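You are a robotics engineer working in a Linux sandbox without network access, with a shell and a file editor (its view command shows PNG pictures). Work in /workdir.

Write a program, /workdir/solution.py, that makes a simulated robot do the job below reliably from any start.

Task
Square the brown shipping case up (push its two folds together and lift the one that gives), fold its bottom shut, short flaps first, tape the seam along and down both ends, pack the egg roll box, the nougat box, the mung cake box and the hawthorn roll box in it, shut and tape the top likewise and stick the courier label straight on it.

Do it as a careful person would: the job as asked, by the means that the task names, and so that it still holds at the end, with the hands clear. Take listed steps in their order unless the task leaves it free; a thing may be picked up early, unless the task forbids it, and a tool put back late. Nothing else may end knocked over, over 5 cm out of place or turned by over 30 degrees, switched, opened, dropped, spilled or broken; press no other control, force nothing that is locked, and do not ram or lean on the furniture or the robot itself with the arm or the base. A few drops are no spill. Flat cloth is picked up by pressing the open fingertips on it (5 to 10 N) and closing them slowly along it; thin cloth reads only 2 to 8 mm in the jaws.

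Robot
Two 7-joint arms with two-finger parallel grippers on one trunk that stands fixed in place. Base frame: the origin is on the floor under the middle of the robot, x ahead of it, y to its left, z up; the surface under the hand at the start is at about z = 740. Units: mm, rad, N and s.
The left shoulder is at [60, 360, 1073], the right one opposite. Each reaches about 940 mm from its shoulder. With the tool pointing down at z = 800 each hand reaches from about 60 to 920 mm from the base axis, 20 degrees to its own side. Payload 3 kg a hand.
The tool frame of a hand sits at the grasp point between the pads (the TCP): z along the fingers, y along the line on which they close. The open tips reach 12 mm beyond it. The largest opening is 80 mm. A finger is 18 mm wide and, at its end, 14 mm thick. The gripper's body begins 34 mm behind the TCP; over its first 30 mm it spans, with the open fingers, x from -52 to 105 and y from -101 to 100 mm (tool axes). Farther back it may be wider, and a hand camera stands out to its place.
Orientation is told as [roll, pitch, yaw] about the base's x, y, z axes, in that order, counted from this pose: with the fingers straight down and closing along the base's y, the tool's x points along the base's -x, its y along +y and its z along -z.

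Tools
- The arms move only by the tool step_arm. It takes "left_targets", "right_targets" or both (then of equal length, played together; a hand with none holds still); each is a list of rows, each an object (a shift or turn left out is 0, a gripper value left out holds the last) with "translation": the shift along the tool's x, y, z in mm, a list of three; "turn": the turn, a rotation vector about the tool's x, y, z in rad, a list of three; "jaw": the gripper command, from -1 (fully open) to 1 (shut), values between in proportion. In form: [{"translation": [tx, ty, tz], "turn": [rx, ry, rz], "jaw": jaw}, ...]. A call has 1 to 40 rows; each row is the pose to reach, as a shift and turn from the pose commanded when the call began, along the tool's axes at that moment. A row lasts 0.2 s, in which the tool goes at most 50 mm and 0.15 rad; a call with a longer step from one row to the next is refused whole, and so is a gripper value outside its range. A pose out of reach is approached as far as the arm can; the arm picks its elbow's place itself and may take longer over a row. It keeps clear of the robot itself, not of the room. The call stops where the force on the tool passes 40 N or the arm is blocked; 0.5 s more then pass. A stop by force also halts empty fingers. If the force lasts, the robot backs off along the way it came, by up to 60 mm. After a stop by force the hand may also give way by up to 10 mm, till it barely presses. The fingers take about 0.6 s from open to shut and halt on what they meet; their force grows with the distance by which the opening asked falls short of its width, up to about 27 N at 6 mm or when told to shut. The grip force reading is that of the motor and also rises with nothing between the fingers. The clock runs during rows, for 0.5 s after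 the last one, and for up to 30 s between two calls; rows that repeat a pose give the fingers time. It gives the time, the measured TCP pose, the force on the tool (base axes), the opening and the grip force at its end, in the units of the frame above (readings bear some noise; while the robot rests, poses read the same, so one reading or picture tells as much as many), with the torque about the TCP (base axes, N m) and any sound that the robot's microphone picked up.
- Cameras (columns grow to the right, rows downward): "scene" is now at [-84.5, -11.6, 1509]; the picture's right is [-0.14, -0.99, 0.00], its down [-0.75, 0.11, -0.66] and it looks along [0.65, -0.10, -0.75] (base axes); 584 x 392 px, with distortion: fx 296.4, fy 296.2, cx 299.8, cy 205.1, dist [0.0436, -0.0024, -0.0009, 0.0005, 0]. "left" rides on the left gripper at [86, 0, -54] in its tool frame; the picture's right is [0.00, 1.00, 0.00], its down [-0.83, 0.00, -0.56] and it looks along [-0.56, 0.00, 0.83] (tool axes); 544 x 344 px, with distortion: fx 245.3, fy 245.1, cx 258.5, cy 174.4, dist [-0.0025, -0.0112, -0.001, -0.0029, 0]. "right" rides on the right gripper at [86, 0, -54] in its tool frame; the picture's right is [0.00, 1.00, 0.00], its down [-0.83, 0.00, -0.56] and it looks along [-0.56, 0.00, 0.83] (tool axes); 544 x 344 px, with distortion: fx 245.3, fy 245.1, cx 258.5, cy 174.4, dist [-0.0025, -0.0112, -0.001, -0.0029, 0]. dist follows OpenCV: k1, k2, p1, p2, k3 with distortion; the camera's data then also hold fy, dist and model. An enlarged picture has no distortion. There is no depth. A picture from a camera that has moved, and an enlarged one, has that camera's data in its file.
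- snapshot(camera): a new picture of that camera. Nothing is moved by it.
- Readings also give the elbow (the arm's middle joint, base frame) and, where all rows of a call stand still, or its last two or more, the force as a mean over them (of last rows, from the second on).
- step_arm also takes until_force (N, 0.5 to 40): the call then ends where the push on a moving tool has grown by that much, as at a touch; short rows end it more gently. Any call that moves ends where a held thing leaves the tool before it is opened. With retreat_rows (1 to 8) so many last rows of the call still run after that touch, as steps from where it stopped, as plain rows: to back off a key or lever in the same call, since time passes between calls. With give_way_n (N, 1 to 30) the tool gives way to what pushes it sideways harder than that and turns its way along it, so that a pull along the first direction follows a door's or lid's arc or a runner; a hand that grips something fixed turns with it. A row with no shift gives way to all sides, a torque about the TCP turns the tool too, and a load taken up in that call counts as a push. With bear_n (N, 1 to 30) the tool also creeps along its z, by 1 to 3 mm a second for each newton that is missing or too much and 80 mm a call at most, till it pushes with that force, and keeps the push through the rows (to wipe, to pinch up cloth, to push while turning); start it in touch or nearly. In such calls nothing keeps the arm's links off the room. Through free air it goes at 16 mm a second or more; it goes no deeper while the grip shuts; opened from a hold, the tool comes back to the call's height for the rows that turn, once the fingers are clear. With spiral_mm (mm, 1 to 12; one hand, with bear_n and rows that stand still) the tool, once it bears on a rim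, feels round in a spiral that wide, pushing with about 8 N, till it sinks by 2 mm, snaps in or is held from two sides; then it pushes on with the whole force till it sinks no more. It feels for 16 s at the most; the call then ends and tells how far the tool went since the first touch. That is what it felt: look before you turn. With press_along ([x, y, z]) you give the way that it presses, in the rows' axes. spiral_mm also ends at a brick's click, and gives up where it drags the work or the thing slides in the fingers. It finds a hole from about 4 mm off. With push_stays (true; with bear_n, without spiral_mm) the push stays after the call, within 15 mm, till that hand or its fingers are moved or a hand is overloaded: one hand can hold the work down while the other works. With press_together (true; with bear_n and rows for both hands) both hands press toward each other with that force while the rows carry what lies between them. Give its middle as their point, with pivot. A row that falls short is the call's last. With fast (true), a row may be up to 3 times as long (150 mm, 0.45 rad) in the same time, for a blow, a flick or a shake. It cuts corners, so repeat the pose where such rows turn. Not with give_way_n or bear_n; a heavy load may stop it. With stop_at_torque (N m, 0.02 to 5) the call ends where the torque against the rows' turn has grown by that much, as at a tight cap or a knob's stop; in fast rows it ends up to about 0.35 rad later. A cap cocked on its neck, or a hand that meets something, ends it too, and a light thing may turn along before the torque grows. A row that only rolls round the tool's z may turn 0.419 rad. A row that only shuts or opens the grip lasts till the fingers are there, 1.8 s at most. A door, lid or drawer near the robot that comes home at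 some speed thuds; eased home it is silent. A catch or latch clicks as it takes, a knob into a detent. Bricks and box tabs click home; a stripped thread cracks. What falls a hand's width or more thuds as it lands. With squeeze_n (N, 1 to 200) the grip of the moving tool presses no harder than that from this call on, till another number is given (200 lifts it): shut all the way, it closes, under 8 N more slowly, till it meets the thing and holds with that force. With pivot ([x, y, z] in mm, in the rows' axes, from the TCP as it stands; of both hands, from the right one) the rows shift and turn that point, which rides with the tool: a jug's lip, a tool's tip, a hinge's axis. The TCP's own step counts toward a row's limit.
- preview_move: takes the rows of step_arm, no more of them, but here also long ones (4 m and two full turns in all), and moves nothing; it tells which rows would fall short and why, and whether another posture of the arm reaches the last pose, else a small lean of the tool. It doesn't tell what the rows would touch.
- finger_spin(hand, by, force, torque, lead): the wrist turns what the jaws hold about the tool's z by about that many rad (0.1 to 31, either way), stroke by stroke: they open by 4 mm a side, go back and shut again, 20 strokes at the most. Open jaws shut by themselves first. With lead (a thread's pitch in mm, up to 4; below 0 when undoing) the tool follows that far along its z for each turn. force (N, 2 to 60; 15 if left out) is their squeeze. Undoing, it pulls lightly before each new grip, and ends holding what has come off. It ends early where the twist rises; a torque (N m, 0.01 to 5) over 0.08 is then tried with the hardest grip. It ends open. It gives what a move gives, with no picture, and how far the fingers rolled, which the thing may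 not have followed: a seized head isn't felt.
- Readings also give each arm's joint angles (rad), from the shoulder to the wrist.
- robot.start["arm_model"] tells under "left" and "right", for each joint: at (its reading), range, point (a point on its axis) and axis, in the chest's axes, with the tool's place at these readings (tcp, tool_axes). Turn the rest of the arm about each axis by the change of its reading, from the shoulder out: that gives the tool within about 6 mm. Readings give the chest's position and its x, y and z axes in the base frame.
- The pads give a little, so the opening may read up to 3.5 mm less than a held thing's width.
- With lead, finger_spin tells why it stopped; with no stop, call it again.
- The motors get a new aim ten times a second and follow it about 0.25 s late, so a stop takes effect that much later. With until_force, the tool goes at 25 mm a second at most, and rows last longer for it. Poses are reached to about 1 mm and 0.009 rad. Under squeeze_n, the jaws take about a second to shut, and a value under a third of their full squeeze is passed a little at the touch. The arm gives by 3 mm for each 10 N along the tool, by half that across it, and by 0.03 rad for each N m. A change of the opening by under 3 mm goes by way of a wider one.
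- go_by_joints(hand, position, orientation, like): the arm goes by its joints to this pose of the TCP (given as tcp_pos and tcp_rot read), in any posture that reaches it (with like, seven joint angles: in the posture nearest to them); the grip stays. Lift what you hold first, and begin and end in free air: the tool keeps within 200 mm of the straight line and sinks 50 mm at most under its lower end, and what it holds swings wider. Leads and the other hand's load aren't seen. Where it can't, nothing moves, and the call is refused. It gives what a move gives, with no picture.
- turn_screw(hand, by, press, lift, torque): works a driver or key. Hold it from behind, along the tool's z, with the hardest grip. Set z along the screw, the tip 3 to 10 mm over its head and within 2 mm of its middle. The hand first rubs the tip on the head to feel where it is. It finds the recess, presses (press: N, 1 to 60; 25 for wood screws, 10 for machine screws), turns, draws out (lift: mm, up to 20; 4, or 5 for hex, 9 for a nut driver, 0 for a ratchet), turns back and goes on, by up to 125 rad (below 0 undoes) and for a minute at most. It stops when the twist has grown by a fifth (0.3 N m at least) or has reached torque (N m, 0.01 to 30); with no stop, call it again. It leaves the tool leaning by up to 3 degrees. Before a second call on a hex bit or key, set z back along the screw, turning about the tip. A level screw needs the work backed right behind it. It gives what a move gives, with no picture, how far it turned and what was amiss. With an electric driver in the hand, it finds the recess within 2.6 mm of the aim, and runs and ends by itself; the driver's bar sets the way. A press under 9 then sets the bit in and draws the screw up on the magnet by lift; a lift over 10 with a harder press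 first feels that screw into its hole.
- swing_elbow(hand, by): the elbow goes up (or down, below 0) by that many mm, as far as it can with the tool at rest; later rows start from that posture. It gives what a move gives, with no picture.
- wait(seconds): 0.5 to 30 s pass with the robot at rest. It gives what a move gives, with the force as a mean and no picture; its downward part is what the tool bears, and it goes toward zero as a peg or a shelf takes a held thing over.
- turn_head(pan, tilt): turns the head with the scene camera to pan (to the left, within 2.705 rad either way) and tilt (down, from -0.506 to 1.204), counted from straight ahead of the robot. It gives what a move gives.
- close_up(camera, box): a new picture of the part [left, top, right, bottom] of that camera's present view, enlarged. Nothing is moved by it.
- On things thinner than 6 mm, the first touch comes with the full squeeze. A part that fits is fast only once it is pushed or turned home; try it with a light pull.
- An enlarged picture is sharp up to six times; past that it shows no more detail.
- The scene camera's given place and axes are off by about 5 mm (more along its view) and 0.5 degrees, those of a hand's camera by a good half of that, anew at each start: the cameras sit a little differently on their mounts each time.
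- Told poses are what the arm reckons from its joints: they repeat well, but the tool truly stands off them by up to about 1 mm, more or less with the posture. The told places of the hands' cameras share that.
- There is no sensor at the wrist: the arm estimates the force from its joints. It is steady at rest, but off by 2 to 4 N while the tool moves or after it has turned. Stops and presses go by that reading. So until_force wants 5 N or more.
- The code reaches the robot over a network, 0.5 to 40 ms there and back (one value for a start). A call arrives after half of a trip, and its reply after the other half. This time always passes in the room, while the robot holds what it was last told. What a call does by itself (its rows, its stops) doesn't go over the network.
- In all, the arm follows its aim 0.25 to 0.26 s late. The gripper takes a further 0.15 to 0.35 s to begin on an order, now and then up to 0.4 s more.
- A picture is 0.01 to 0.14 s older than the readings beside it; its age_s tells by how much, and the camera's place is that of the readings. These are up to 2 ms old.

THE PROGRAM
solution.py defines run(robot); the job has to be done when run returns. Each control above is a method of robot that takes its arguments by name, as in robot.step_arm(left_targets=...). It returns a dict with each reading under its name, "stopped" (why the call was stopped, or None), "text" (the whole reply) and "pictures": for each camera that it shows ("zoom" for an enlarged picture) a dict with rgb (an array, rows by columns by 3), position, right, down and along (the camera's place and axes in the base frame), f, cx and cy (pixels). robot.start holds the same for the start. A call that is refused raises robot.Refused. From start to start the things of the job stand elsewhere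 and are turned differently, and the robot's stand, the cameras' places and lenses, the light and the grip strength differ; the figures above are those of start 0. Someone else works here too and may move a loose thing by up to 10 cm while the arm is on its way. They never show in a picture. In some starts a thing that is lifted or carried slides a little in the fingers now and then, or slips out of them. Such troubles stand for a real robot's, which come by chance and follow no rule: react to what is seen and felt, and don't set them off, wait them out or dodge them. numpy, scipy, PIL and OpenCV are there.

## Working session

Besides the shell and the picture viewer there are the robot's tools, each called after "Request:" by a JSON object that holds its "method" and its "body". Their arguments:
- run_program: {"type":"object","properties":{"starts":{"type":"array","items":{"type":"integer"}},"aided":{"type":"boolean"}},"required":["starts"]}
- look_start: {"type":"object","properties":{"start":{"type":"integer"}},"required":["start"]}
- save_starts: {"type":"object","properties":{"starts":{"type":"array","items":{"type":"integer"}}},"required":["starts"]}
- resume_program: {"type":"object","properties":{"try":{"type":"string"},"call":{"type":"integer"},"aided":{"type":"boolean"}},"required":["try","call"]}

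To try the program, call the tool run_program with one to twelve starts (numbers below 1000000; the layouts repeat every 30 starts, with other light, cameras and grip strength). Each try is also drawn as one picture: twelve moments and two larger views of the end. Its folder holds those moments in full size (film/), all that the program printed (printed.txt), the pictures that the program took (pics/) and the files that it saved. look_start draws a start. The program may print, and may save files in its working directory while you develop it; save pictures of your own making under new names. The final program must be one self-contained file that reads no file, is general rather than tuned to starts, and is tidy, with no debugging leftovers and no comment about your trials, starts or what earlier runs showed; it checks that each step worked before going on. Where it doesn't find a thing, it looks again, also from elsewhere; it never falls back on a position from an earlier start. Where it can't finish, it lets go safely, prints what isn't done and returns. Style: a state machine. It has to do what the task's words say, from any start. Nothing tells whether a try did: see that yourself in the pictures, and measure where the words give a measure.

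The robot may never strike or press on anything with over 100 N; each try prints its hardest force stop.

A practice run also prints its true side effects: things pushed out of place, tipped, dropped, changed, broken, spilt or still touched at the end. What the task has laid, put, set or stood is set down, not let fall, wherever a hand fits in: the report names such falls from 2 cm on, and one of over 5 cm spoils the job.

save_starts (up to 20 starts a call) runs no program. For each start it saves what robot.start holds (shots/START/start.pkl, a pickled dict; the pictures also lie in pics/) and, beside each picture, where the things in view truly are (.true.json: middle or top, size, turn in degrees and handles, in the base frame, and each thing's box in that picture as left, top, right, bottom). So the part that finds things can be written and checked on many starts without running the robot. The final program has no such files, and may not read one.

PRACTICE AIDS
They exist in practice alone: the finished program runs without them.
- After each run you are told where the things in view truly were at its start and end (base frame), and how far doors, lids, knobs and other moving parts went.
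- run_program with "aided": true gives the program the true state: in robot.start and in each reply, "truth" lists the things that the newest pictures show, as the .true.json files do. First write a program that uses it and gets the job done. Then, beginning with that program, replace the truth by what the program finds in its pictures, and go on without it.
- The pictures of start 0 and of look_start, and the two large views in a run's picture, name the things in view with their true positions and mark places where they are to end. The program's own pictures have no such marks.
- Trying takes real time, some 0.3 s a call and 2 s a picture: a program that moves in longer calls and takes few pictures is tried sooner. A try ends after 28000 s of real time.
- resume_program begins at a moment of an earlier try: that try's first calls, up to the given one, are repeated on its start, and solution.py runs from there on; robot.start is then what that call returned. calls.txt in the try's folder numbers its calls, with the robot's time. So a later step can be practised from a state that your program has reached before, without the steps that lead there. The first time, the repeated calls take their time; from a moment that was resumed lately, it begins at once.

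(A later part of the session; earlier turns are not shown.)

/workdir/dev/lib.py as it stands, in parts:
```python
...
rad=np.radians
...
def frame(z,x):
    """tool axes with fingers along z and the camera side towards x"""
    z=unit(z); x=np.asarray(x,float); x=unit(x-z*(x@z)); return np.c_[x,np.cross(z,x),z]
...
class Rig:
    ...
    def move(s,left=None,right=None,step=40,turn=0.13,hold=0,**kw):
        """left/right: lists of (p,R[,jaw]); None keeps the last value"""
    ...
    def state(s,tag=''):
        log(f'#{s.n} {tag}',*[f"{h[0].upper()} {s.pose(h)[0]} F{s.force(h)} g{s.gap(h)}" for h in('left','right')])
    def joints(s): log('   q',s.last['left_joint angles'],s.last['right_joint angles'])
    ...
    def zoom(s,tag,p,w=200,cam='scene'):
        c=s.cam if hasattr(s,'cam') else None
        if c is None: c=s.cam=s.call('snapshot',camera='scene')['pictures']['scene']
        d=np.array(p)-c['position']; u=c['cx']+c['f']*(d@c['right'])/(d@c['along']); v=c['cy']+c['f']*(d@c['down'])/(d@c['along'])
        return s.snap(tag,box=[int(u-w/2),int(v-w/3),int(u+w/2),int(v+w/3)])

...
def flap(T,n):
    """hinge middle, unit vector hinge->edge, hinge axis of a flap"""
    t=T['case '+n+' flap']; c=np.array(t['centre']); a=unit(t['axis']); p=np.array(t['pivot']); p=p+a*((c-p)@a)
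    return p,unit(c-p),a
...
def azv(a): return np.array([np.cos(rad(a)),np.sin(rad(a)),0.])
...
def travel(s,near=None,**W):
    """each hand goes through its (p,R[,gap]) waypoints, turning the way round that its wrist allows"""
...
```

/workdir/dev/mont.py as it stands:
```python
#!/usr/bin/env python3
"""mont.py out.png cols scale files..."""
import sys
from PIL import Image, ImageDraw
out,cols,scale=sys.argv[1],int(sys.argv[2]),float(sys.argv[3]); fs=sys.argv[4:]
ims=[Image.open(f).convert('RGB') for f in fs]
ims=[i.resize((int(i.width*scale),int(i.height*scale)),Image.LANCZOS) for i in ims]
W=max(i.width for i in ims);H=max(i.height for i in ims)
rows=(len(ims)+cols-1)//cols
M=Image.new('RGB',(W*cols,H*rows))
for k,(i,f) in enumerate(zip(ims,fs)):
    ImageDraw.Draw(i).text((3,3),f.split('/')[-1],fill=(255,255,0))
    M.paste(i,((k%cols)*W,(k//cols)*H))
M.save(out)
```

```bash
cd /workdir; cat dev/square_v1.py; echo ------; cat dev/roll_v2.py; echo ------; cat dev/e6.py; cat dev/mk.sh dev/show.sh; ls tries runs 2>/dev/null | tail
```

```text
def run(robot):
    g=Rig(robot); V=[470,-200,800]
    T=g.zoom('s',V,260)
    O,e,f=cframe(T); O=O-1.5*e; A=O-110*e; B=O+110*e; C=O+260*e
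    def left(t,sq,sh):
        tl=np.interp(t,[12,85],[0,54]); R=tilt(e,tl)
        h=np.interp(tl,[0,20,45,54],[2.3,8.5,16,24])
        corner=A+sh*e+h*Z+e*(h-3.5)/np.tan(rad(max(t,45)))*np.interp(t,[20,50],[0,1])-e*np.interp(t,[20,90],[0,3.5])
        return (corner-R@[8,0,12]+sq*e,R)
    RR=tilt(-e,-5)
    def right(t,sq): return (B+3.5*Z+150*arc(e,t)+3.5*arc(e,t-90)-sq*e-RR@[8,0,np.interp(t,[2,30],[7,4])],RR)
    l=left(2,-8,0); r=right(2,-8); r=(np.r_[r[0][:2],754.5],RR)
    g.move(left=[(l[0]+80*Z,l[1],40),l],right=[(r[0]+80*Z,RR,40),r],hold=2); g.state('down')
    L=[(2,3),(2,5),(4,6),(6,6),(8,5)]
    g.move(left=[left(t,s,0) for t,s in L],right=[right(t,s) for t,s in L],step=3,hold=2); g.zoom('t8',V,260)
    L=[(10,4),(15,3),(20,2),(25,1),(30,1),(35,1),(40,1),(45,1)]
    g.move(left=[left(t,s,0) for t,s in L],right=[right(t,s) for t,s in L],step=5,hold=2); g.zoom('t45',V,260)
    L=[(40,1),(30,0),(20,0),(15,-4),(15,-15)]
    g.move(left=[left(t,0,0) for t,s in L],right=[right(t,s) for t,s in L],step=8,hold=2); T=g.zoom('rest',V,260)
    t0=T['case left wall']['now']
    tip=np.array([0,-40,12.]); tin=np.array([0,47,12.])
    def cradle(t,sq,dn,sh):
        Q=frame(-arc(e,83),-f)      # tool y points left (-e)
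        Cc=B+sh*e+3.5*Z+150*arc(e,t)+np.interp(t,[0,90,180],[0,3.5,0])*e
        p=Cc-sq*e-(4.7+dn)*Z-.5*e-Q@tip
        Q2=frame(-arc(e,np.interp(t,[100,125],[83,91])),-f)
        return p+Q@tin-Q2@tin,Q2
    c=cradle(t0,-12,0,0)
    g.move(right=[(g.p['right']+60*Z,RR,80),(c[0]+60*Z,c[1]),c],hold=2); g.zoom('cradle',V,260)
    sh=lambda t:np.interp(t,[20,85],[0,125])
    def seq(L,tag,both=True):
        g.move(left=[left(t,s,sh(t)) for t,s,d in L] if both else None,right=[cradle(t,s,d,sh(t)) for t,s,d in L],step=6,turn=.06,hold=2); return g.zoom(tag,V,260)
    seq([(t0,3,0),(t0+4,3,0),(20,2,0)]+[(t,1,np.interp(t,[25,60],[0,3])) for t in range(25,61,5)],'t60')
    seq([(t,1,np.interp(t,[65,80],[4,7])) for t in range(65,86,5)],'t85')
    g.move(left=[(g.p['left']-30*e,None),(g.p['left']-120*e+150*Z,None),([450,200,1000],R0)],step=20); g.zoom('leftoff',V,260)
    seq([(t,0,7) for t in range(90,121,5)],'t120',False)
    seq([(t,0,5) for t in range(125,171,5)],'t170',False)
    seq([(t,0,np.interp(t,[100,160],[-4,4])) for t in range(160,99,-5)],'back',False)
    g.move(right=[(g.p['right']+30*e+30*Z,None),(g.p['right']+100*e+60*Z,None)],step=10,hold=5); T=g.zoom('rel',V,260)
------
def run(robot):
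    g=Rig(robot); V=[470,-200,850]
    T=g.zoom('s',V,300)
    O,e,f=cframe(T); th=T['case left wall']['now']
    M=O+78*Z+75*np.cos(rad(th))*e
    c=35*Z-22*f
    def hands(M,Q,half,gap=None):
        out={}
        for h,n in(('left',e),('right',-e)):
            R=Q@clampR(n,unit(Z-f),22); out[h]=(M+Q@(c-n*half)-R@[8,0,12],R,gap)
        return out
    def mv(L,**kw):
        W=[hands(*a) for a in L]; return g.move(left=[w['left'] for w in W],right=[w['right'] for w in W],**kw)
    I=np.eye(3)
    g.move(right=(g.p['right']+80*Z+100*e,None,30))
    mv([(M+150*Z,I,190,30),(M,I,135)]); g.joints()
    mv([(M,I,108)],step=5,hold=3); g.zoom('clamp',V,300)
    M1=np.array([460,-165,740+170.]); yaw=-120-T['case']['yaw']
    mv([(M+30*Z,I,108)]+[(M+30*Z+(M1-M-30*Z)*min(1,a/45),rot(Z,yaw*a/90)@rot(-e,a),108) for a in range(15,91,15)],step=20,turn=.1,hold=2); g.state('rolled'); g.joints()
    M2=np.array([460,-165,740+126.]); Q=rot(Z,yaw)@rot(-e,90)
    mv([(M2+5*Z,Q,108),(M2,Q,108)],step=10,hold=2); g.zoom('down',V,300); g.joints()
    mv([(M2,Q,118),(M2,Q,150),(M2+150*Z,Q,170)],step=20); g.joints()
    a=azv(-120); b=np.cross(Z,a); H=np.array([460,-165,917.])
    def pair(u,half,z,L,**kw):
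        W={h:[hinge_tool(H+s*u*half+z*Z,s*u,*w[:5])+tuple(w[5:]) for w in L] for h,s in(('left',-1),('right',1))}
        return g.move(**W,**kw)
    for h,s,like in(('left',-1,[.6,.3,.2,2.1,0,1,0]),('right',1,[.3,.3,0,2.1,0,1,-2])):
        p,R=hinge_tool(H+s*b*75,s*b,0,130,-1,12,-10); g.go(h,p,R,like)
    g.joints(); T=g.zoom('ready',V,300)
    pair(b,75,0,[(0,110,-1,12,-10,40),(0,52,-1,12,-10)]+[(-t,52,-1,12,0) for t in range(0,91,10)],step=15,hold=2); g.zoom('out90',V,300)
    pair(b,75,0,[(-t,52,-1,12,0) for t in range(80,9,-10)],step=15,hold=2); g.zoom('back',V,300)
    pair(b,75,0,[(-t,52,-1,12,0) for t in range(20,121,10)],step=15,hold=2); g.zoom('out120',V,300)
    pair(b,75,0,[(-t,52,-1,12,0) for t in range(110,19,-10)],step=15,hold=2); g.zoom('back',V,300)
------
def run(robot):
    g=Rig(robot); V=[470,-200,850]
    a=azv(-120); b=np.cross(Z,a); H=np.array([458,-164,917.])
    def pair(u,half,z,L,go=g.move,**kw):
        W={h:[fold_tool(H+s*u*half+z*Z,s*u,*w[:4])+tuple(w[4:]) for w in L] for h,s in(('left',-1),('right',1))}
        return go(**W,**kw)
    g.move(left=(g.p['left']+70*Z,None),right=(g.p['right']+70*Z,None))
    pair(a,112,-4,[(0,140,10,-15,40),(0,45,10,-15)],g.travel); g.zoom('ready',V,300); g.joints()
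    pair(a,112,-4,[(t,45,10,0) for t in range(0,106,15)],step=15,hold=2); g.zoom('in105',V,300)
    pair(a,112,-4,[(t,45,10,0) for t in range(90,29,-15)],step=15,hold=2); g.zoom('back',V,300)
    g.move(left=(g.p['left']+110*Z,None),right=(g.p['right']+110*Z,None))
    pair(b,77,0,[(-30,170,30,-20,40),(-64,110,30,-25),(-64,50,30,-15)],g.travel); g.zoom('long',V,300); g.joints()
    for L in(range(-64,1,8),(8,16),(24,32),(40,50),(60,70),(80,88)):
        pair(b,77,0,[(t,50,30,0) for t in L],step=8,hold=2); g.zoom(f'L{L[-1]}',V,300)
    pair(b,77,0,[(t,50,30,0) for t in range(80,9,-10)],step=15,hold=2); g.zoom('back',V,300)
#!/bin/bash
cd /workdir; cat dev/lib.py "$@" > solution.py; python3 -m py_compile solution.py && rm -rf __pycache__
#!/bin/bash
# show.sh [cols] [scale] [glob] : latest run's log + montage /tmp/a.png
cd /workdir; d=$(ls -d runs/*/ | sort -V | tail -1); f=$(find $d -name log.txt | head -1); dd=$(dirname $f)
echo $d; grep -v "^left_\|^right_\|^chest\|^head" $f | cut -c1-230; tail -5 $d/printed.txt
ls $dd/${3:-v*}.png >/dev/null 2>&1 && dev/mont.py /tmp/a.png ${1:-3} ${2:-0.9} $dd/${3:-v*}.png
016_start0
017_start0
018_start0
019_start0
020_start0
021_start0
022_start0
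023_start0
024_start0
025_start0
```

```bash
cd /workdir; cat runs/025_start0/calls.txt | tail -50 | cut -c1-150; dev/show.sh 4 0.7; cat shots/0/pics/*scene*.true.json | head -c 6000
```

```text
28 56.6 s close_up
29 60.9 s step_arm
30 61.0 s snapshot
31 61.0 s close_up
32 62.6 s step_arm
33 66.5 s step_arm
34 68.9 s step_arm
35 68.9 s close_up
36 74.0 s step_arm
37 76.0 s step_arm
38 76.0 s close_up
39 78.0 s step_arm
40 78.0 s snapshot
41 78.1 s close_up
42 84.6 s step_arm
43 91.5 s step_arm
44 91.6 s close_up
45 96.0 s step_arm
46 96.0 s close_up
47 98.7 s step_arm
48 98.8 s close_up
49 102.1 s step_arm
50 102.2 s close_up
51 105.3 s step_arm
52 105.3 s close_up
53 106.3 s step_arm
54 110.4 s step_arm
55 110.4 s snapshot
56 110.5 s close_up
57 113.4 s step_arm
58 113.5 s close_up
59 115.5 s step_arm
60 115.6 s close_up
61 116.9 s step_arm
62 121.8 s step_arm
63 121.8 s close_up
64 125.7 s step_arm
65 125.8 s close_up
66 127.3 s step_arm
67 127.3 s close_up
68 128.4 s step_arm
69 128.4 s close_up
70 129.8 s step_arm
71 129.8 s close_up
72 131.1 s step_arm
73 131.2 s close_up
74 132.5 s step_arm
75 132.6 s close_up
76 133.7 s step_arm
77 133.8 s close_up
runs/025_start0/
#4 ready L [527.4 -43.4 968. ] F[ 3.7  1.3 -1.4] g40.0 R [ 388.3 -283.4  968.6] F[-1.2 -4.3  0.3] g40.5
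     case [392.0, -124.0, 866.0] -120.0 90 bBf=-64 bw=92 fBf=-64 lBf=0 ltf=0 lw=88 rBf=-0 rtf=-0 rw=88
   q [0.588, 0.309, 0.094, 1.944, 0.182, 0.874, -1.534] [0.756, -0.679, -0.689, 2.927, -0.438, 0.703, -0.555]
#6 in105 L [ 489.1 -110.2  918.6] F[4.4 3.4 2.6] g40.0 R [ 426.9 -217.3  917.3] F[-1.2 -5.2  4. ] g40.5
     case [393.0, -124.0, 866.0] -120.0 90 bBf=-64 bw=90 fBf=-63 ftf=0 lBf=103 ltf=0 lw=90 rBf=105 rtf=-0 rw=90
#8 back L [508.2 -76.4 963. ] F[ 3.6  1.  -2.6] g40.0 R [ 406.8 -250.8  963.5] F[ 0.4 -4.  -0.4] g40.5
     case [392.0, -125.0, 866.0] -119.0 90 bBf=-64 btf=0 bw=90 fBf=-63 lBf=53 ltf=0 lw=90 rBf=54 rtf=-0 rw=90
#11 long L [320.  -84.5 926.2] F[-1.  -0.5  1.1] g40.0 R [ 595.3 -243.3  926.1] F[-1.5 -7.6  2.7] g40.5
     case [392.0, -125.0, 866.0] -119.0 90 bBf=-64 btf=0 bw=90 fBf=-63 ftf=0 lBf=53 lw=90 rBf=54 rw=90
   q [0.037, 0.122, 0.951, 2.484, -1.279, 0.332, 1.618] [2.299, -0.792, -2.014, 1.852, -0.34, 1.328, -2.176]
#13 L0 L [ 377.4 -118.6  973.4] F[-4.9  2.9 -0.1] g40.0 R [ 538.1 -210.8  973.3] F[ 3.3 -8.8  1.9] g40.3
     case [392.0, -121.0, 889.0] -120.0 93 bBf=3 btf=0 bw=91 fBf=-3 ftf=0 lBf=53 lw=89 rBf=54 rtf=-0 rw=89
#15 L16 L [ 379.4 -122.6  969.6] F[-29.5  16.2  -1.2] g40.3 R [ 535.8 -210.8  974.8] F[ 28.9 -23.6   2.3] g40.7
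     case [392.0, -124.0, 884.0] -121.0 91 bBf=4 btf=0 bw=90 fBf=4 ftf=0 lBf=53 lw=90 rBf=54 rtf=-0 rw=90
  STOP 16 step_arm stopped in row 2 (right hand): the force on the tool passed its limit at 46 N (the reading
#17 L32 L [ 380.  -123.   967.9] F[-4.2  2.2 -0.8] g40.0 R [ 536.7 -212.   974.8] F[ 2.5 -8.6  1.8] g40.3
     case [393.0, -128.0, 882.0] -121.0 90 bBf=4 btf=0 bw=90 fBf=4 ftf=0 lBf=53 lw=90 rBf=54 rtf=-0 rw=90
  STOP 18 step_arm stopped in row 4 (right hand): the force on the tool passed its limit at 54 N (the reading
#19 L50 L [ 379.6 -127.2  964.8] F[-1.9  2.   0.4] g40.0 R [ 536.1 -214.4  972.9] F[ 1.7 -9.1  3. ] g40.5
     case [393.0, -128.0, 871.0] -121.0 91 bBf=4 btf=0 bw=90 fBf=4 ftf=0 lBf=53 lw=90 rBf=54 rtf=-0 rw=90
  STOP 20 step_arm stopped in row 4 (right hand): the force on the tool passed its limit at 52 N (the reading
#21 L70 L [ 380.6 -128.3  960.6] F[-2.8  2.5  0. ] g40.0 R [ 536.4 -215.8  972. ] F[ 3.4 -8.1  2. ] g40.5
     case [394.0, -131.0, 867.0] -121.0 90 bBf=4 btf=1 bw=90 fBf=4 ftf=0 lBf=53 lw=90 rBf=54 rtf=-0 rw=90
  STOP 22 step_arm stopped in row 4 (left hand): the force on the tool passed its limit at 56 N (the readings
#23 L88 L [ 381.4 -130.4  960. ] F[-3.6  3.7  1.2] g40.0 R [ 537.2 -217.9  971.9] F[ 4.3 -8.5  1.8] g40.5
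     case [396.0, -133.0, 866.0] -121.0 90 bBf=4 btf=1 bw=90 fBf=4 ftf=-0 lBf=53 lw=90 rBf=54 rtf=-0 rw=90
  STOP 24 step_arm stopped in row 3 (left hand): the force on the tool passed its limit at 54 N (the readings
#25 back L [ 383.1 -132.6  958.9] F[-4.1  3.5  2.7] g39.9 R [ 538.8 -220.2  971.2] F[ 4.6 -8.4  4. ] g40.0
     case [397.0, -134.0, 866.0] -121.0 90 bBf=4 btf=-1 bw=90 fBf=4 ftf=1 lBf=53 lw=90 rBf=54 rtf=-0 rw=90
{"time_s": 0.0, "things": [{"name": "brown shipping case", "centre": [445.0, -214.0, 742.0], "size": [220.0, 101.0, 4.0], "yaw": -74.0, "tilt": 0, "foot_top_z": [740.0, 743.0]}, {"name": "egg roll box", "centre": [613.0, 237.0, 767.0], "size": [92.0, 48.0, 38.0], "yaw": -82.0, "tilt": 0, "foot_top_z": [748.0, 786.0], "box": [176, 192, 209, 215]}, {"name": "brown shipping case inside", "top": [402.0, -226.0, 818.0], "size": [208.0, 138.0], "yaw": -74.0}, {"name": "nougat box", "centre": [530.0, 229.0, 763.0], "size": [92.0, 48.0, 30.0], "yaw": -87.0, "tilt": 0, "foot_top_z": [748.0, 778.0], "box": [176, 213, 210, 235]}, {"name": "mung cake box", "centre": [624.0, 119.0, 765.0], "size": [92.0, 48.0, 34.0], "yaw": -88.0, "tilt": 0, "foot_top_z": [748.0, 782.0], "box": [214, 188, 244, 208]}, {"name": "hawthorn roll box", "centre": [541.0, 111.0, 766.0], "size": [92.0, 48.0, 36.0], "yaw": -83.0, "tilt": 0, "foot_top_z": [748.0, 784.0], "box": [215, 204, 248, 228]}, {"name": "courier label", "centre": [695.0, -169.0, 815.0], "size": [60.0, 90.0, 0.0], "yaw": -65.0, "tilt": 0, "foot_top_z": [814.0, 816.0], "box": [296, 155, 325, 175]}, {"name": "brown shipping case back wall", "centre": [485.0, -358.0, 751.0], "moves": "turns", "axis": [-0.96, -0.27, 0.0], "pivot": [514.0, -464.0, 749.0], "now": 178.0, "shut_open": [90.0, 0.0], "box": [340, 196, 416, 240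]}, {"name": "brown shipping case back top flap", "centre": [571.0, -334.0, 751.0], "handles": [[599.0, -326.0, 751.0]], "moves": "turns", "axis": [-0.27, 0.96, 0.0], "pivot": [534.0, -344.0, 751.0], "now": 0.0, "shut_open": [90.0, 0.0], "box": [330, 182, 395, 215]}, {"name": "brown shipping case back bottom flap", "centre": [399.0, -382.0, 751.0], "handles": [[380.0, -424.0, 751.0]], "moves": "turns", "axis": [0.27, -0.96, 0.0], "pivot": [436.0, -372.0, 751.0], "now": 0.0, "shut_open": [90.0, 0.0], "box": [358, 218, 431, 259]}, {"name": "green order tray", "centre": [577.0, 174.0, 746.0], "size": [180.0, 240.0, 13.0], "yaw": -175.0, "tilt": 0, "foot_top_z": [740.0, 753.0], "box": [174, 188, 253, 243]}, {"name": "brown shipping case front top flap", "centre": [530.0, -190.0, 742.0], "handles": [[559.0, -182.0, 742.0]], "moves": "turns", "axis": [0.27, -0.96, 0.0], "pivot": [494.0, -200.0, 742.0], "now": 0.0, "shut_open": [90.0, 0.0], "box": [291, 201, 340, 231]}, {"name": "brown shipping case left wall", "centre": [435.0, -180.0, 748.0], "moves": "turns", "axis": [-0.96, -0.27, 0.0], "pivot": [455.0, -252.0, 749.0], "now": 2.0, "shut_open": [90.0, 0.0], "box": [299, 217, 356, 257]}, {"name": "brown shipping case front bottom flap", "centre": [359.0, -237.0, 742.0], "handles": [[321.0, -211.0, 742.0]], "moves": "turns", "axis": [-0.27, 0.96, 0.0], "pivot": [396.0, -227.0, 742.0], "now": 0.0, "shut_open": [90.0, 0.0], "box": [314, 240, 390, 280]}, {"name": "brown shipping case left top flap", "centre": [517.0, -157.0, 748.0], "handles": [[546.0, -149.0, 748.0]], "moves": "turns", "axis": [-0.27, 0.96, -0.03], "pivot": [480.0, -167.0, 748.0], "now": 0.0, "shut_open": [90.0, 0.0], "box": [291, 201, 340, 232]}, {"name": "brown shipping case left bottom flap", "centre": [354.0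, -202.0, 748.0], "handles": [[331.0, -234.0, 749.0]], "moves": "turns", "axis": [0.27, -0.96, 0.03], "pivot": [390.0, -192.0, 748.0], "now": 0.0, "shut_open": [90.0, 0.0], "box": [313, 239, 369, 278]}]}
```

View /workdir/start0/pics/000_scene.png

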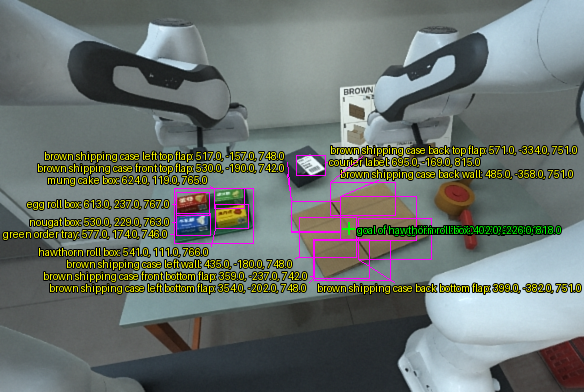

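```bash
cd /workdir
cat >> dev/lib.py <<'E'
def fdir(out,ang): return Z*np.cos(rad(ang))-out*np.sin(rad(ang))
def fnorm(out,ang): return out*np.cos(rad(ang))+Z*np.sin(rad(ang))
def lean(out,tl): return -Z*np.cos(rad(tl))-out*np.sin(rad(tl))
def touch(hinge,out,ang,r,R,pts,press=0,side=1):
    """TCP at which the first of the tool points pts lies at radius r over a flap and none is inside it"""
    n=side*fnorm(out,ang); P=np.array(pts,float)@R.T
    return hinge+fdir(out,ang)*r+n*(1.75-press+P[0]@n-(P@n).min())-P[0]
E
cat > dev/e7.py <<'E'
def run(robot):
    g=Rig(robot); V=[470,-200,880]
    a=azv(-120); b=np.cross(Z,a); H=np.array([459,-164.5,917.])
    S={'left':-1,'right':1}
    g.move(**{h:[(g.p[h]+s*a*10,None),(g.p[h]+s*a*70,None)] for h,s in S.items()},step=15)
    def short(s,ang,press=0,up=0,r=50):
        R=frame(lean(s*a,16),s*b); k=np.sign(R[:,1]@(-s*a))
        return touch(H+s*a*112-4*Z,s*a,ang,r,R,[[0,k*54,12],[0,k*40,12]],press)+up*Z,R,80
    g.travel(**{h:[(g.p[h]+s*a*30+120*Z,None),short(s,0,-25,30),short(s,0,-10)] for h,s in S.items()}); g.zoom('ready',V,300); g.joints()
    g.move(**{h:[short(s,t) for t in range(0,121,15)] for h,s in S.items()},step=12,hold=2); g.zoom('in120',V,300); g.joints()
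    g.move(**{h:[short(s,t) for t in range(105,44,-15)]+[short(s,45,0,90)] for h,s in S.items()},step=15); g.zoom('back',V,300)
    def long(s,ang,press=0,up=0,r=50,gap=40):
        R=frame(lean(s*b,np.interp(ang,[0,70],[10,25])),s*b)
        return touch(H+s*b*77,s*b,ang,r,R,[[-8,0,12],[8,0,12]],press)+up*Z,R,gap
    RH=frame(lean(-b,5),-b)
    hold=lambda z:(H-35*b+(z-4+1.75)*Z-RH@[8,0,12],RH,80)
    g.travel(left=[hold(110)],right=[long(1,0,-25,60)]); 
    g.move(left=[hold(50)],right=[long(1,0,-10)]); g.zoom('over',V,300); g.joints()
    g.move(left=[hold(-4)],step=10,hold=2); g.zoom('held',V,300)
    for L in((0,10,20),(30,45),(60,75,88)):
        g.move(right=[long(1,t) for t in L],step=8,hold=2); g.zoom(f'R{L[-1]}',V,300)
    g.move(left=[hold(110),long(-1,0,-25,60),long(-1,0,-10)],step=25); g.zoom('left',V,300); g.joints()
    g.move(left=[long(-1,t) for t in range(0,91,15)],step=8,hold=2); g.zoom('L90',V,300); g.joints()
    g.move(**{h:[long(s,t) for t in (95,100)] for h,s in S.items()},step=4,hold=2); g.zoom('100',V,300)
    g.move(**{h:[long(s,t) for t in range(90,29,-15)]+[long(s,30,0,80)] for h,s in S.items()},step=15); g.zoom('rel',V,300)
E
dev/mk.sh dev/e7.py
```

```text
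(no output)
```

Request:
{"method": "resume_program", "body": {"try": "022_start0", "call": 38, "aided": true}}

```text
start 0: the program ran to its end; ended at 121 s after 28 calls; force stops 0; side effects: none; picture: runs/026_start0/film.png
truly, at the start (base frame, mm): brown shipping case middle [445.0, -214.0, 742.0], turned -74.0 degrees; egg roll box middle [613.0, 237.0, 767.0], turned -82.0 degrees; brown shipping case inside top [402.0, -226.0, 818.0], turned -74.0 degrees; nougat box middle [530.0, 229.0, 763.0], turned -87.0 degrees; mung cake box middle [624.0, 119.0, 765.0], turned -88.0 degrees; hawthorn roll box middle [541.0, 111.0, 766.0], turned -83.0 degrees; courier label middle [695.0, -169.0, 815.0], turned -65.0 degrees; brown shipping case back wall middle [485.0, -358.0, 751.0], turned to 178.0 degrees (shut 90.0, open 0.0); brown shipping case back top flap middle [571.0, -334.0, 751.0], turned to 0.0 degrees (shut 90.0, open 0.0); brown shipping case back bottom flap middle [399.0, -382.0, 751.0], turned to 0.0 degrees (shut 90.0, open 0.0); green order tray middle [577.0, 174.0, 746.0], turned -175.0 degrees; brown shipping case front top flap middle [530.0, -190.0, 742.0], turned to 0.0 degrees (shut 90.0, open 0.0); brown shipping case left wall middle [435.0, -180.0, 748.0], turned to 2.0 degrees (shut 90.0, open 0.0); brown shipping case front bottom flap middle [359.0, -237.0, 742.0], turned to 0.0 degrees (shut 90.0, open 0.0); brown shipping case left top flap middle [517.0, -157.0, 748.0], turned to 0.0 degrees (shut 90.0, open 0.0); brown shipping case left bottom flap middle [354.0, -202.0, 748.0], turned to 0.0 degrees (shut 90.0, open 0.0)
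truly, at the end (base frame, mm): brown shipping case middle [353.0, -97.0, 866.0], turned -120.0 degrees; egg roll box middle [613.0, 237.0, 767.0], turned -82.0 degrees; brown shipping case inside top [420.0, -135.0, 911.0], turned -120.0 degrees; nougat box middle [530.0, 229.0, 763.0], turned -87.0 degrees; mung cake box middle [624.0, 119.0, 765.0], turned -88.0 degrees; hawthorn roll box middle [541.0, 111.0, 766.0], turned -83.0 degrees; brown shipping case back bottom flap middle [485.0, -174.0, 955.0], turned to 1.4 degrees (shut 90.0, open 0.0); brown shipping case front bottom flap middle [354.0, -97.0, 955.0], turned to 1.3 degrees (shut 90.0, open 0.0); brown shipping case right bottom flap middle [381.0, -204.0, 932.0], turned to 61.0 degrees (shut 90.0, open 0.0); brown shipping case left bottom flap middle [459.0, -66.0, 933.0], turned to 58.3 degrees (shut 90.0, open 0.0); brown shipping case back wall middle [486.0, -174.0, 866.0], turned to 90.6 degrees (shut 90.0, open 0.0); brown shipping case right wall middle [364.0, -233.0, 866.0], turned to 89.4 degrees (shut 90.0, open 0.0); brown shipping case left wall middle [475.0, -38.0, 866.0], turned to 89.4 degrees (shut 90.0, open 0.0); brown shipping case back top flap middle [485.0, -174.0, 778.0], turned to 0.6 degrees (shut 90.0, open 0.0); brown shipping case front top flap middle [354.0, -97.0, 778.0], turned to 0.9 degrees (shut 90.0, open 0.0); brown shipping case right top flap middle [364.0, -232.0, 782.0], turned to -0.0 degrees (shut 90.0, open 0.0)
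truly, parts that move: brown shipping case back wall turns from 90 (shut) to 0 (open) degrees: 178 at the start, 90.1 to 178 on the way, 90.6 at the end; brown shipping case back top flap turns from 90 (shut) to 0 (open) degrees: 0 at the start, -2.6 to 14.4 on the way, 0.6 at the end; brown shipping case back bottom flap turns from 90 (shut) to 0 (open) degrees: 0 at the start, -0.7 to 10.8 on the way, 1.4 at the end; brown shipping case front top flap turns from 90 (shut) to 0 (open) degrees: 0 at the start, 0 to 14.4 on the way, 0.9 at the end; brown shipping case left wall turns from 90 (shut) to 0 (open) degrees: 2 at the start, 2 to 89.9 on the way, 89.4 at the end; brown shipping case front bottom flap turns from 90 (shut) to 0 (open) degrees: 0 at the start, 0 to 12.3 on the way, 1.3 at the end; brown shipping case left top flap turns from 90 (shut) to 0 (open) degrees: 0 at the start, 0 to 0 on the way, 0 at the end; brown shipping case left bottom flap turns from 90 (shut) to 0 (open) degrees: 0 at the start, 0 to 112.3 on the way, 58.3 at the end
```

```bash
cd /workdir; dev/show.sh 4 0.7
```

```text
runs/026_start0/
#5 ready L [544.5 -14.4 960. ] F[1.4 1.5 0.7] g79.7 R [ 370.6 -314.8  958.7] F[-0.6 -7.2  2.3] g79.7
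     case [396.0, -126.0, 866.0] -120.0 90 bBf=0 bw=90 fBf=0 lBf=0 ltf=0 lw=90 rBf=-0 rtf=-0 rw=90
   q [0.618, 0.311, -0.021, 1.965, 0.37, 0.874, -0.164] [0.611, -0.784, -0.747, 3.032, -0.45, 0.644, -2.278]
#7 in120 L [513.7 -69.1 897.3] F[1.6 1.6 4.1] g79.7 R [ 401.3 -261.7  895.8] F[-1.2 -6.5  6.5] g79.9
     case [396.0, -125.0, 866.0] -121.0 90 bBf=0 bw=90 fBf=0 ftf=0 lBf=112 ltf=0 lw=90 rBf=117 rtf=-0 rw=90
   q [0.707, 0.435, 0.002, 1.962, 0.419, 0.735, -0.133] [0.993, -0.37, -0.929, 2.978, -0.272, 0.236, -2.285]
#9 back L [ 520.9  -54.4 1036.7] F[0.8 1.1 0.1] g79.7 R [ 394.  -275.7 1035.4] F[-1.2 -7.7  1.5] g79.7
     case [395.0, -125.0, 866.0] -120.0 90 bBf=0 bw=90 fBf=0 ftf=0 lBf=58 ltf=0 lw=90 rBf=61 rtf=-0 rw=90
  OFF left 52.5 0.004 left hand out of reach, approached as far as the arm can: row 1 (row 1: the arm would meet the other arm; short by 21.0 mm and 0.0 rad)|left joints allow a turn about the tool's z of: [4.189, -1.571]|right jo
  OFF right 29.9 0.008 left hand out of reach, approached as far as the arm can: row 1 (row 1: the arm would meet the other arm; short by 21.0 mm and 0.0 rad)|left joints allow a turn about the tool's z of: [4.189, -1.571]|right j
#12 over L [ 429.7 -156.2 1029.3] F[ 1.5  0.9 -0.7] g79.7 R [ 552.3 -212.9 1006.3] F[-1.9 -6.   1.3] g39.8
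     case [395.0, -125.0, 866.0] -120.0 90 bBf=0 btf=0 bw=90 fBf=0 ftf=0 lBf=58 lw=90 rBf=61 rtf=-0 rw=90
   q [0.934, 0.255, 0.026, 1.862, -0.056, 0.946, 0.463] [1.969, -0.737, -1.545, 2.131, -0.634, 1.236, -1.871]
#14 held L [ 434.8 -150.5  924.5] F[ 0.1 -0.6  4.6] g79.4 R [ 552.1 -212.6 1006.6] F[-1.1 -6.6  2.8] g39.8
     case [403.0, -115.0, 866.0] -121.0 90 bBf=0 btf=1 bw=92 fBf=0 ftf=0 lBf=93 lw=88 rBf=94 rtf=-0 rw=88
#16 R20 L [ 433.9 -150.4  924. ] F[-1.2  3.1  4.6] g79.7 R [ 523.2 -201.7  974.7] F[ 3.5 -8.1  4.2] g39.8
     case [393.0, -111.0, 866.0] -120.0 90 bBf=10 btf=-0 bw=93 fBf=0 ftf=4 lBf=94 lw=87 rBf=95 rtf=-0 rw=87
#18 R45 L [ 433.9 -150.   924.3] F[-2.2  1.2  4.5] g79.7 R [ 508.1 -192.6  963. ] F[ 3.4 -8.9  5. ] g39.8
     case [377.0, -101.0, 865.0] -120.0 89 bBf=11 btf=-1 bw=93 fBf=3 ftf=10 lBf=93 ltf=0 lw=87 rBf=94 rtf=-0 rw=87
#20 R88 L [ 432.8 -149.4  924.8] F[-3.9  4.8  7.2] g79.7 R [ 497.4 -186.5  936.8] F[  9.3 -10.2   8.5] g39.6
     case [361.0, -92.0, 864.0] -120.0 89 bBf=7 btf=-3 bw=93 fBf=12 ftf=14 lBf=92 lw=87 rBf=92 rtf=-0 rw=87
  OFF left 70.2 0.086 left hand out of reach, approached as far as the arm can: row 3 (row 3: the arm would meet the other arm; short by 10.0 mm and 0.0 rad)|left joints allow a turn about the tool's z of: [1.396, 0.0]
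#22 left L [ 434.5 -149.8  981. ] F[1.4 1.  1.2] g79.7 R [ 493.5 -184.   936.6] F[-1.4 -6.7  8.2] g39.8
     case [348.0, -84.0, 879.0] -120.0 95 bBf=-1 btf=-1 bw=92 fBf=1 lBf=58 ltf=0 lw=88 rBf=61 rtf=-0 rw=88
   q [0.949, 0.305, -0.005, 1.922, -0.047, 0.833, 0.45] [2.025, -0.871, -1.662, 2.243, -0.55, 1.18, -1.864]
#24 L90 L [ 423.4 -143.6  940.7] F[-4.5 10.3 17. ] g37.8 R [ 494.9 -185.4  935. ] F[ 3.2 -9.3  3.8] g40.0
     case [353.0, -93.0, 866.0] -119.0 91 bBf=2 btf=14 bw=91 fBf=4 ftf=1 lBf=58 lw=89 rBf=65 rtf=-0 rw=89
   q [1.045, 0.276, -0.112, 2.199, -0.452, 0.312, 0.831] [2.026, -0.869, -1.665, 2.241, -0.555, 1.18, -1.866]
#26 100 L [ 424.4 -143.4  938.2] F[-3.7 11.7 25.1] g37.1 R [ 496.  -185.2  932. ] F[  7.4 -13.4  16.2] g39.8
     case [353.0, -94.0, 866.0] -119.0 91 bBf=3 btf=14 bw=91 fBf=4 ftf=0 lBf=58 lw=89 rBf=66 rtf=-0 rw=89
#28 rel L [ 403.5 -132.2 1050.4] F[ 0.2 -0.7  1.9] g39.6 R [ 515.1 -196.6 1050.3] F[-1.6 -7.   0.1] g39.8
     case [353.0, -97.0, 866.0] -120.0 90 bBf=1 btf=1 bw=91 fBf=1 ftf=1 lBf=58 lw=89 rBf=61 rtf=-0 rw=89
```

View /tmp/a.png

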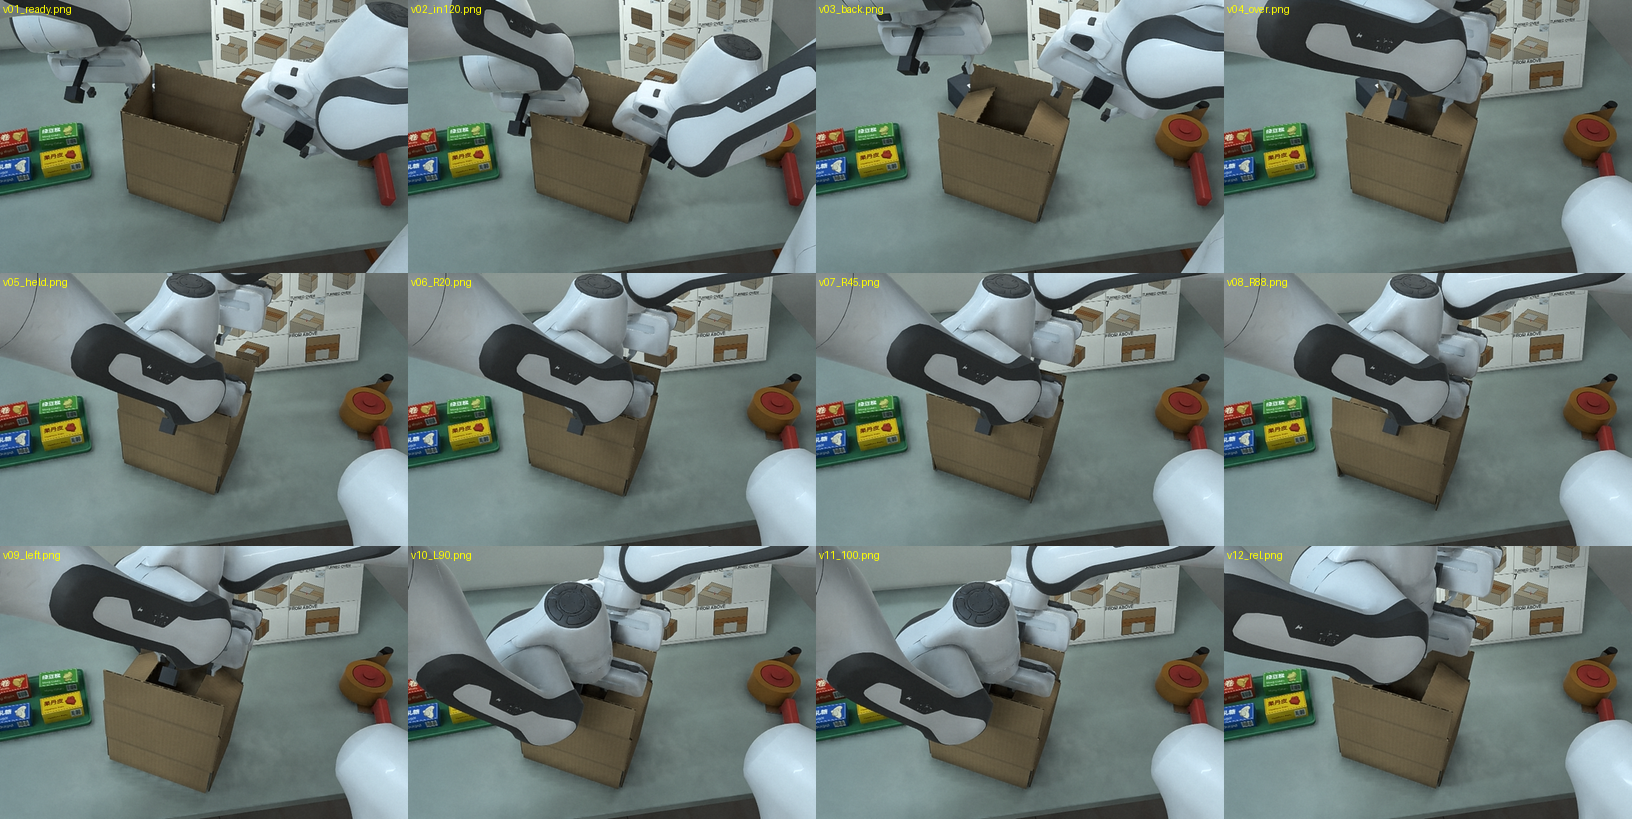

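```bash
cd /workdir
cat > dev/e8.py <<'E'
def run(robot):
    g=Rig(robot); V=[470,-200,880]
    a=azv(-120); b=np.cross(Z,a); H=np.array([458,-164,917.])
    S={'left':-1,'right':1}
    def P(s,ang,side=1,off=0,up=0):
        out=s*b; R=frame(lean(out,3 if side>0 else 12),out); h=H+out*77
        if side>0 and ang<0: return h+75*fdir(out,ang)+out*(1.75+off)-R@[-9,0,0]+up*Z,R,40
        if side>0: return touch(h,out,ang,63,R,[[-8,0,12],[8,0,12]],-off)+up*Z,R,40
        if ang>-12: return h+75*fdir(out,ang)-out*(1.75+off)-R@[9,0,0]+up*Z,R,40
        return touch(h,out,ang,63,R,[[8,0,12],[-8,0,12]],-off,-1)+up*Z,R,40
    def go(L,**kw): g.move(**{h:[P(s,*w) for w in L] for h,s in S.items()},**{'step':10,**kw})
    def ang(tag):
        T=g.zoom(tag,V,300); return T['case back bottom flap']['now']
    g.move(**{h:(g.p[h]+70*Z,None) for h in S})
    g.travel(**{h:[P(s,-64,1,25,90),P(s,-64,1,15)] for h,s in S.items()}); r=ang('ready')
    for t in(-20,10,40):
        go([(x,1) for x in np.linspace(r,t,8)],hold=3); ang(f'to{t}')
        go([(x,1) for x in np.linspace(t,max(t-75,-70),8)],hold=3); r=ang('rest')
E
dev/mk.sh dev/e8.py
```

```text
(no output)
```

Request:
{"method": "resume_program", "body": {"try": "024_start0", "call": 52, "aided": true}}

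```text
start 0: the program ran to its end; ended at 133 s after 16 calls; force stops 0; side effects: none; picture: runs/027_start0/film.png
truly, at the start (base frame, mm): brown shipping case middle [445.0, -214.0, 742.0], turned -74.0 degrees; egg roll box middle [613.0, 237.0, 767.0], turned -82.0 degrees; brown shipping case inside top [402.0, -226.0, 818.0], turned -74.0 degrees; nougat box middle [530.0, 229.0, 763.0], turned -87.0 degrees; mung cake box middle [624.0, 119.0, 765.0], turned -88.0 degrees; hawthorn roll box middle [541.0, 111.0, 766.0], turned -83.0 degrees; courier label middle [695.0, -169.0, 815.0], turned -65.0 degrees; brown shipping case back wall middle [485.0, -358.0, 751.0], turned to 178.0 degrees (shut 90.0, open 0.0); brown shipping case back top flap middle [571.0, -334.0, 751.0], turned to 0.0 degrees (shut 90.0, open 0.0); brown shipping case back bottom flap middle [399.0, -382.0, 751.0], turned to 0.0 degrees (shut 90.0, open 0.0); green order tray middle [577.0, 174.0, 746.0], turned -175.0 degrees; brown shipping case front top flap middle [530.0, -190.0, 742.0], turned to 0.0 degrees (shut 90.0, open 0.0); brown shipping case left wall middle [435.0, -180.0, 748.0], turned to 2.0 degrees (shut 90.0, open 0.0); brown shipping case front bottom flap middle [359.0, -237.0, 742.0], turned to 0.0 degrees (shut 90.0, open 0.0); brown shipping case left top flap middle [517.0, -157.0, 748.0], turned to 0.0 degrees (shut 90.0, open 0.0); brown shipping case left bottom flap middle [354.0, -202.0, 748.0], turned to 0.0 degrees (shut 90.0, open 0.0)
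truly, at the end (base frame, mm): brown shipping case middle [390.0, -120.0, 866.0], turned -120.0 degrees; egg roll box middle [613.0, 237.0, 767.0], turned -82.0 degrees; brown shipping case inside top [457.0, -158.0, 911.0], turned -120.0 degrees; nougat box middle [530.0, 229.0, 763.0], turned -87.0 degrees; mung cake box middle [624.0, 119.0, 765.0], turned -88.0 degrees; hawthorn roll box middle [541.0, 111.0, 766.0], turned -83.0 degrees; courier label middle [695.0, -169.0, 815.0], turned -65.0 degrees; brown shipping case front bottom flap middle [395.0, -122.0, 955.0], turned to 7.3 degrees (shut 90.0, open 0.0); brown shipping case back bottom flap middle [513.0, -205.0, 955.0], turned to 7.3 degrees (shut 90.0, open 0.0); brown shipping case back wall middle [517.0, -207.0, 866.0], turned to 94.9 degrees (shut 90.0, open 0.0); brown shipping case left bottom flap middle [510.0, -66.0, 951.0], turned to -0.8 degrees (shut 90.0, open 0.0); brown shipping case right bottom flap middle [397.0, -260.0, 951.0], turned to -0.3 degrees (shut 90.0, open 0.0); brown shipping case left wall middle [510.0, -67.0, 866.0], turned to 85.1 degrees (shut 90.0, open 0.0); brown shipping case right wall middle [398.0, -260.0, 866.0], turned to 85.1 degrees (shut 90.0, open 0.0); brown shipping case front top flap middle [391.0, -120.0, 778.0], turned to 0.6 degrees (shut 90.0, open 0.0); brown shipping case back top flap middle [517.0, -207.0, 778.0], turned to 0.4 degrees (shut 90.0, open 0.0)
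truly, parts that move: brown shipping case back wall turns from 90 (shut) to 0 (open) degrees: 178 at the start, 91.7 to 178 on the way, 94.9 at the end; brown shipping case back top flap turns from 90 (shut) to 0 (open) degrees: 0 at the start, 0 to 0.5 on the way, 0.4 at the end; brown shipping case back bottom flap turns from 90 (shut) to 0 (open) degrees: 0 at the start, -63.8 to 35.6 on the way, 7.3 at the end; brown shipping case front top flap turns from 90 (shut) to 0 (open) degrees: 0 at the start, 0 to 0.6 on the way, 0.6 at the end; brown shipping case left wall turns from 90 (shut) to 0 (open) degrees: 2 at the start, 2 to 88.3 on the way, 85.1 at the end; brown shipping case front bottom flap turns from 90 (shut) to 0 (open) degrees: 0 at the start, -63.6 to 42.2 on the way, 7.3 at the end; brown shipping case left top flap turns from 90 (shut) to 0 (open) degrees: 0 at the start, 0 to 0 on the way, 0 at the end; brown shipping case left bottom flap turns from 90 (shut) to 0 (open) degrees: 0 at the start, -0.8 to 0 on the way, -0.8 at the end
```

```bash
cd /workdir; dev/show.sh 4 0.7
```

```text
runs/027_start0/
#4 ready L [309.8 -79.1 949.8] F[1.3 0.9 0.1] g40.0 R [ 604.3 -249.1  949.6] F[-1.2 -4.6  2.6] g40.5
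     case [392.0, -124.0, 866.0] -120.0 90 bBf=-64 btf=0 bw=92 fBf=-64 ftf=0 lBf=0 lw=88 rBf=-0 rw=88
#6 to-20 L [ 359.  -106.7  987.1] F[-0.1  1.6  0.3] g40.0 R [ 556.4 -220.6  987.3] F[-1.1 -8.   3.2] g40.5
     case [392.0, -123.0, 866.0] -120.0 90 bBf=-21 btf=0 bw=92 fBf=-20 ftf=0 lBf=0 lw=88 rBf=-0 rtf=-0 rw=88
#8 rest L [320.9 -84.8 942.4] F[ 1.5 -0.4  0.4] g40.0 R [ 594.2 -243.   941.6] F[-1.3 -5.8  1.8] g40.5
     case [392.0, -123.0, 866.0] -120.0 90 bBf=-44 btf=0 bw=92 fBf=-42 ftf=0 lBf=0 lw=88 rBf=-0 rw=88
#10 to10 L [ 391.2 -125.2  991.3] F[-0.3  1.4  0. ] g40.0 R [ 524.1 -202.3  990.5] F[ 0.7 -7.4  2.7] g40.5
     case [391.0, -120.0, 866.0] -120.0 90 bBf=8 btf=0 bw=94 fBf=13 ftf=0 lBf=0 ltf=0 lw=86 rBf=-0 rw=86
#12 rest L [322.7 -86.3 948.7] F[1.4 1.4 0.7] g40.0 R [ 592.5 -241.7  948. ] F[-1.5 -6.4  2. ] g40.5
     case [391.0, -120.0, 866.0] -120.0 90 bBf=-15 btf=0 bw=94 fBf=-9 ftf=0 lBf=0 lw=86 rBf=-0 rw=86
#14 to40 L [ 415.1 -140.1  977.7] F[-10.6   8.2   2.8] g40.0 R [ 500.2 -189.4  977.3] F[  9.3 -13.1   2.3] g40.5
     case [390.0, -120.0, 866.0] -120.0 90 bBf=36 btf=0 bw=95 fBf=42 ftf=1 lBf=-1 ltf=0 lw=85 rBf=-0 rw=85
#16 rest L [344.7 -98.7 978.4] F[1.5 0.4 1.9] g40.0 R [ 570.6 -229.3  977.7] F[-1.  -5.8  2.6] g40.5
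     case [390.0, -120.0, 866.0] -120.0 90 bBf=7 btf=0 bw=95 fBf=7 ftf=1 lBf=-1 ltf=0 lw=85 rBf=-0 rw=85
```

```bash
cd /workdir
cat > dev/e7.py <<'E'
def run(robot):
    g=Rig(robot); V=[470,-200,880]
    a=azv(-120); b=np.cross(Z,a); H=np.array([459,-164.5,917.])
    S={'left':-1,'right':1}
    g.move(**{h:[(g.p[h]+s*a*10,None),(g.p[h]+s*a*70,None)] for h,s in S.items()},step=15)
    def flare(s,ang,press=0,up=0):
        out=s*b; R=frame(lean(out,8),out)
        return touch(H+out*77,out,ang,58,R,[[8,0,12],[-8,0,12]],press,-1)+up*Z+(out*np.interp(-ang,[0,8],[-2,0])),R,40
    g.travel(**{h:[(g.p[h]+s*a*30+150*Z,None),flare(s,0,-4,60),flare(s,0,-4)] for h,s in S.items()}); g.zoom('ready',V,300); g.joints()
    for t in(-6,-12,-20,-30,-45,-65):
        g.move(**{h:[flare(s,t)] for h,s in S.items()},step=6,hold=3); g.zoom(f'out{t}',V,300)
    g.move(**{h:[flare(s,t) for t in(-45,-25,-10)]+[flare(s,-10,0,70)] for h,s in S.items()},step=15); T=g.zoom('rest',V,300)
    r0=T['case back bottom flap']['now']
    def short(s,ang,press=0,up=0,r=50):
        R=frame(lean(s*a,16),s*b); k=np.sign(R[:,1]@(-s*a))
        return touch(H+s*a*112-4*Z,s*a,ang,r,R,[[0,k*54,12],[0,k*40,12]],press)+up*Z,R,80
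    g.travel(**{h:[short(s,0,-15,70),short(s,0,-10)] for h,s in S.items()})
    g.move(**{h:[short(s,t) for t in range(0,121,15)] for h,s in S.items()},step=12,hold=2); g.zoom('in120',V,300); g.joints()
    g.move(**{h:[short(s,t) for t in range(105,44,-15)]+[short(s,45,0,90)] for h,s in S.items()},step=15); g.zoom('back',V,300)
    def long(s,ang,press=0,up=0,gap=40):
        out=s*b; h=H+out*77; R=frame(lean(out,np.interp(ang,[0,50],[3,28])),out); r=np.interp(ang,[30,80],[63,52])
        if ang<0: return h+75*fdir(out,ang)+out*(1.75-press)-R@[-9,0,0]+up*Z,R,gap
        return touch(h,out,ang,r,R,[[-8,0,12],[8,0,12]],press)+up*Z,R,gap
    RH=frame(lean(-b,12),-b)
    hold=lambda z,gap=80:(H-38*b+(z-4+1.75)*Z-RH@[8,0,12],RH,gap)
    g.travel(right=[(g.p['right']+100*b,None),long(1,r0,-15,60)]); g.travel(left=[hold(110)])
    g.move(left=[hold(50)],right=[long(1,r0,-10)]); g.zoom('over',V,300); g.joints()
    g.move(left=[hold(40),hold(30,72),hold(18,66),hold(-4,62)],step=5,hold=2); g.zoom('held',V,300)
    for L in((r0,-10,0,10,20),(30,45),(60,75,88)):
        g.move(right=[long(1,t) for t in L],step=8,hold=2); g.zoom(f'R{L[-1]}',V,300)
    g.move(left=[(g.p['left']-RH[:,2]*110,None),long(-1,r0,-15,60),long(-1,r0,-10)],step=25); g.zoom('left',V,300); g.joints()
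    g.move(left=[long(-1,t) for t in (r0,-10,0,15,30,45,60,75,88)],step=8,hold=2); g.zoom('L90',V,300); g.joints()
    g.move(**{h:[long(s,t) for t in (95,100)] for h,s in S.items()},step=4,hold=2); g.zoom('100',V,300)
    g.move(**{h:[long(s,t) for t in range(90,29,-15)]+[long(s,30,0,80)] for h,s in S.items()},step=15); g.zoom('rel',V,300)
E
dev/mk.sh dev/e7.py
```

```text
(no output)
```

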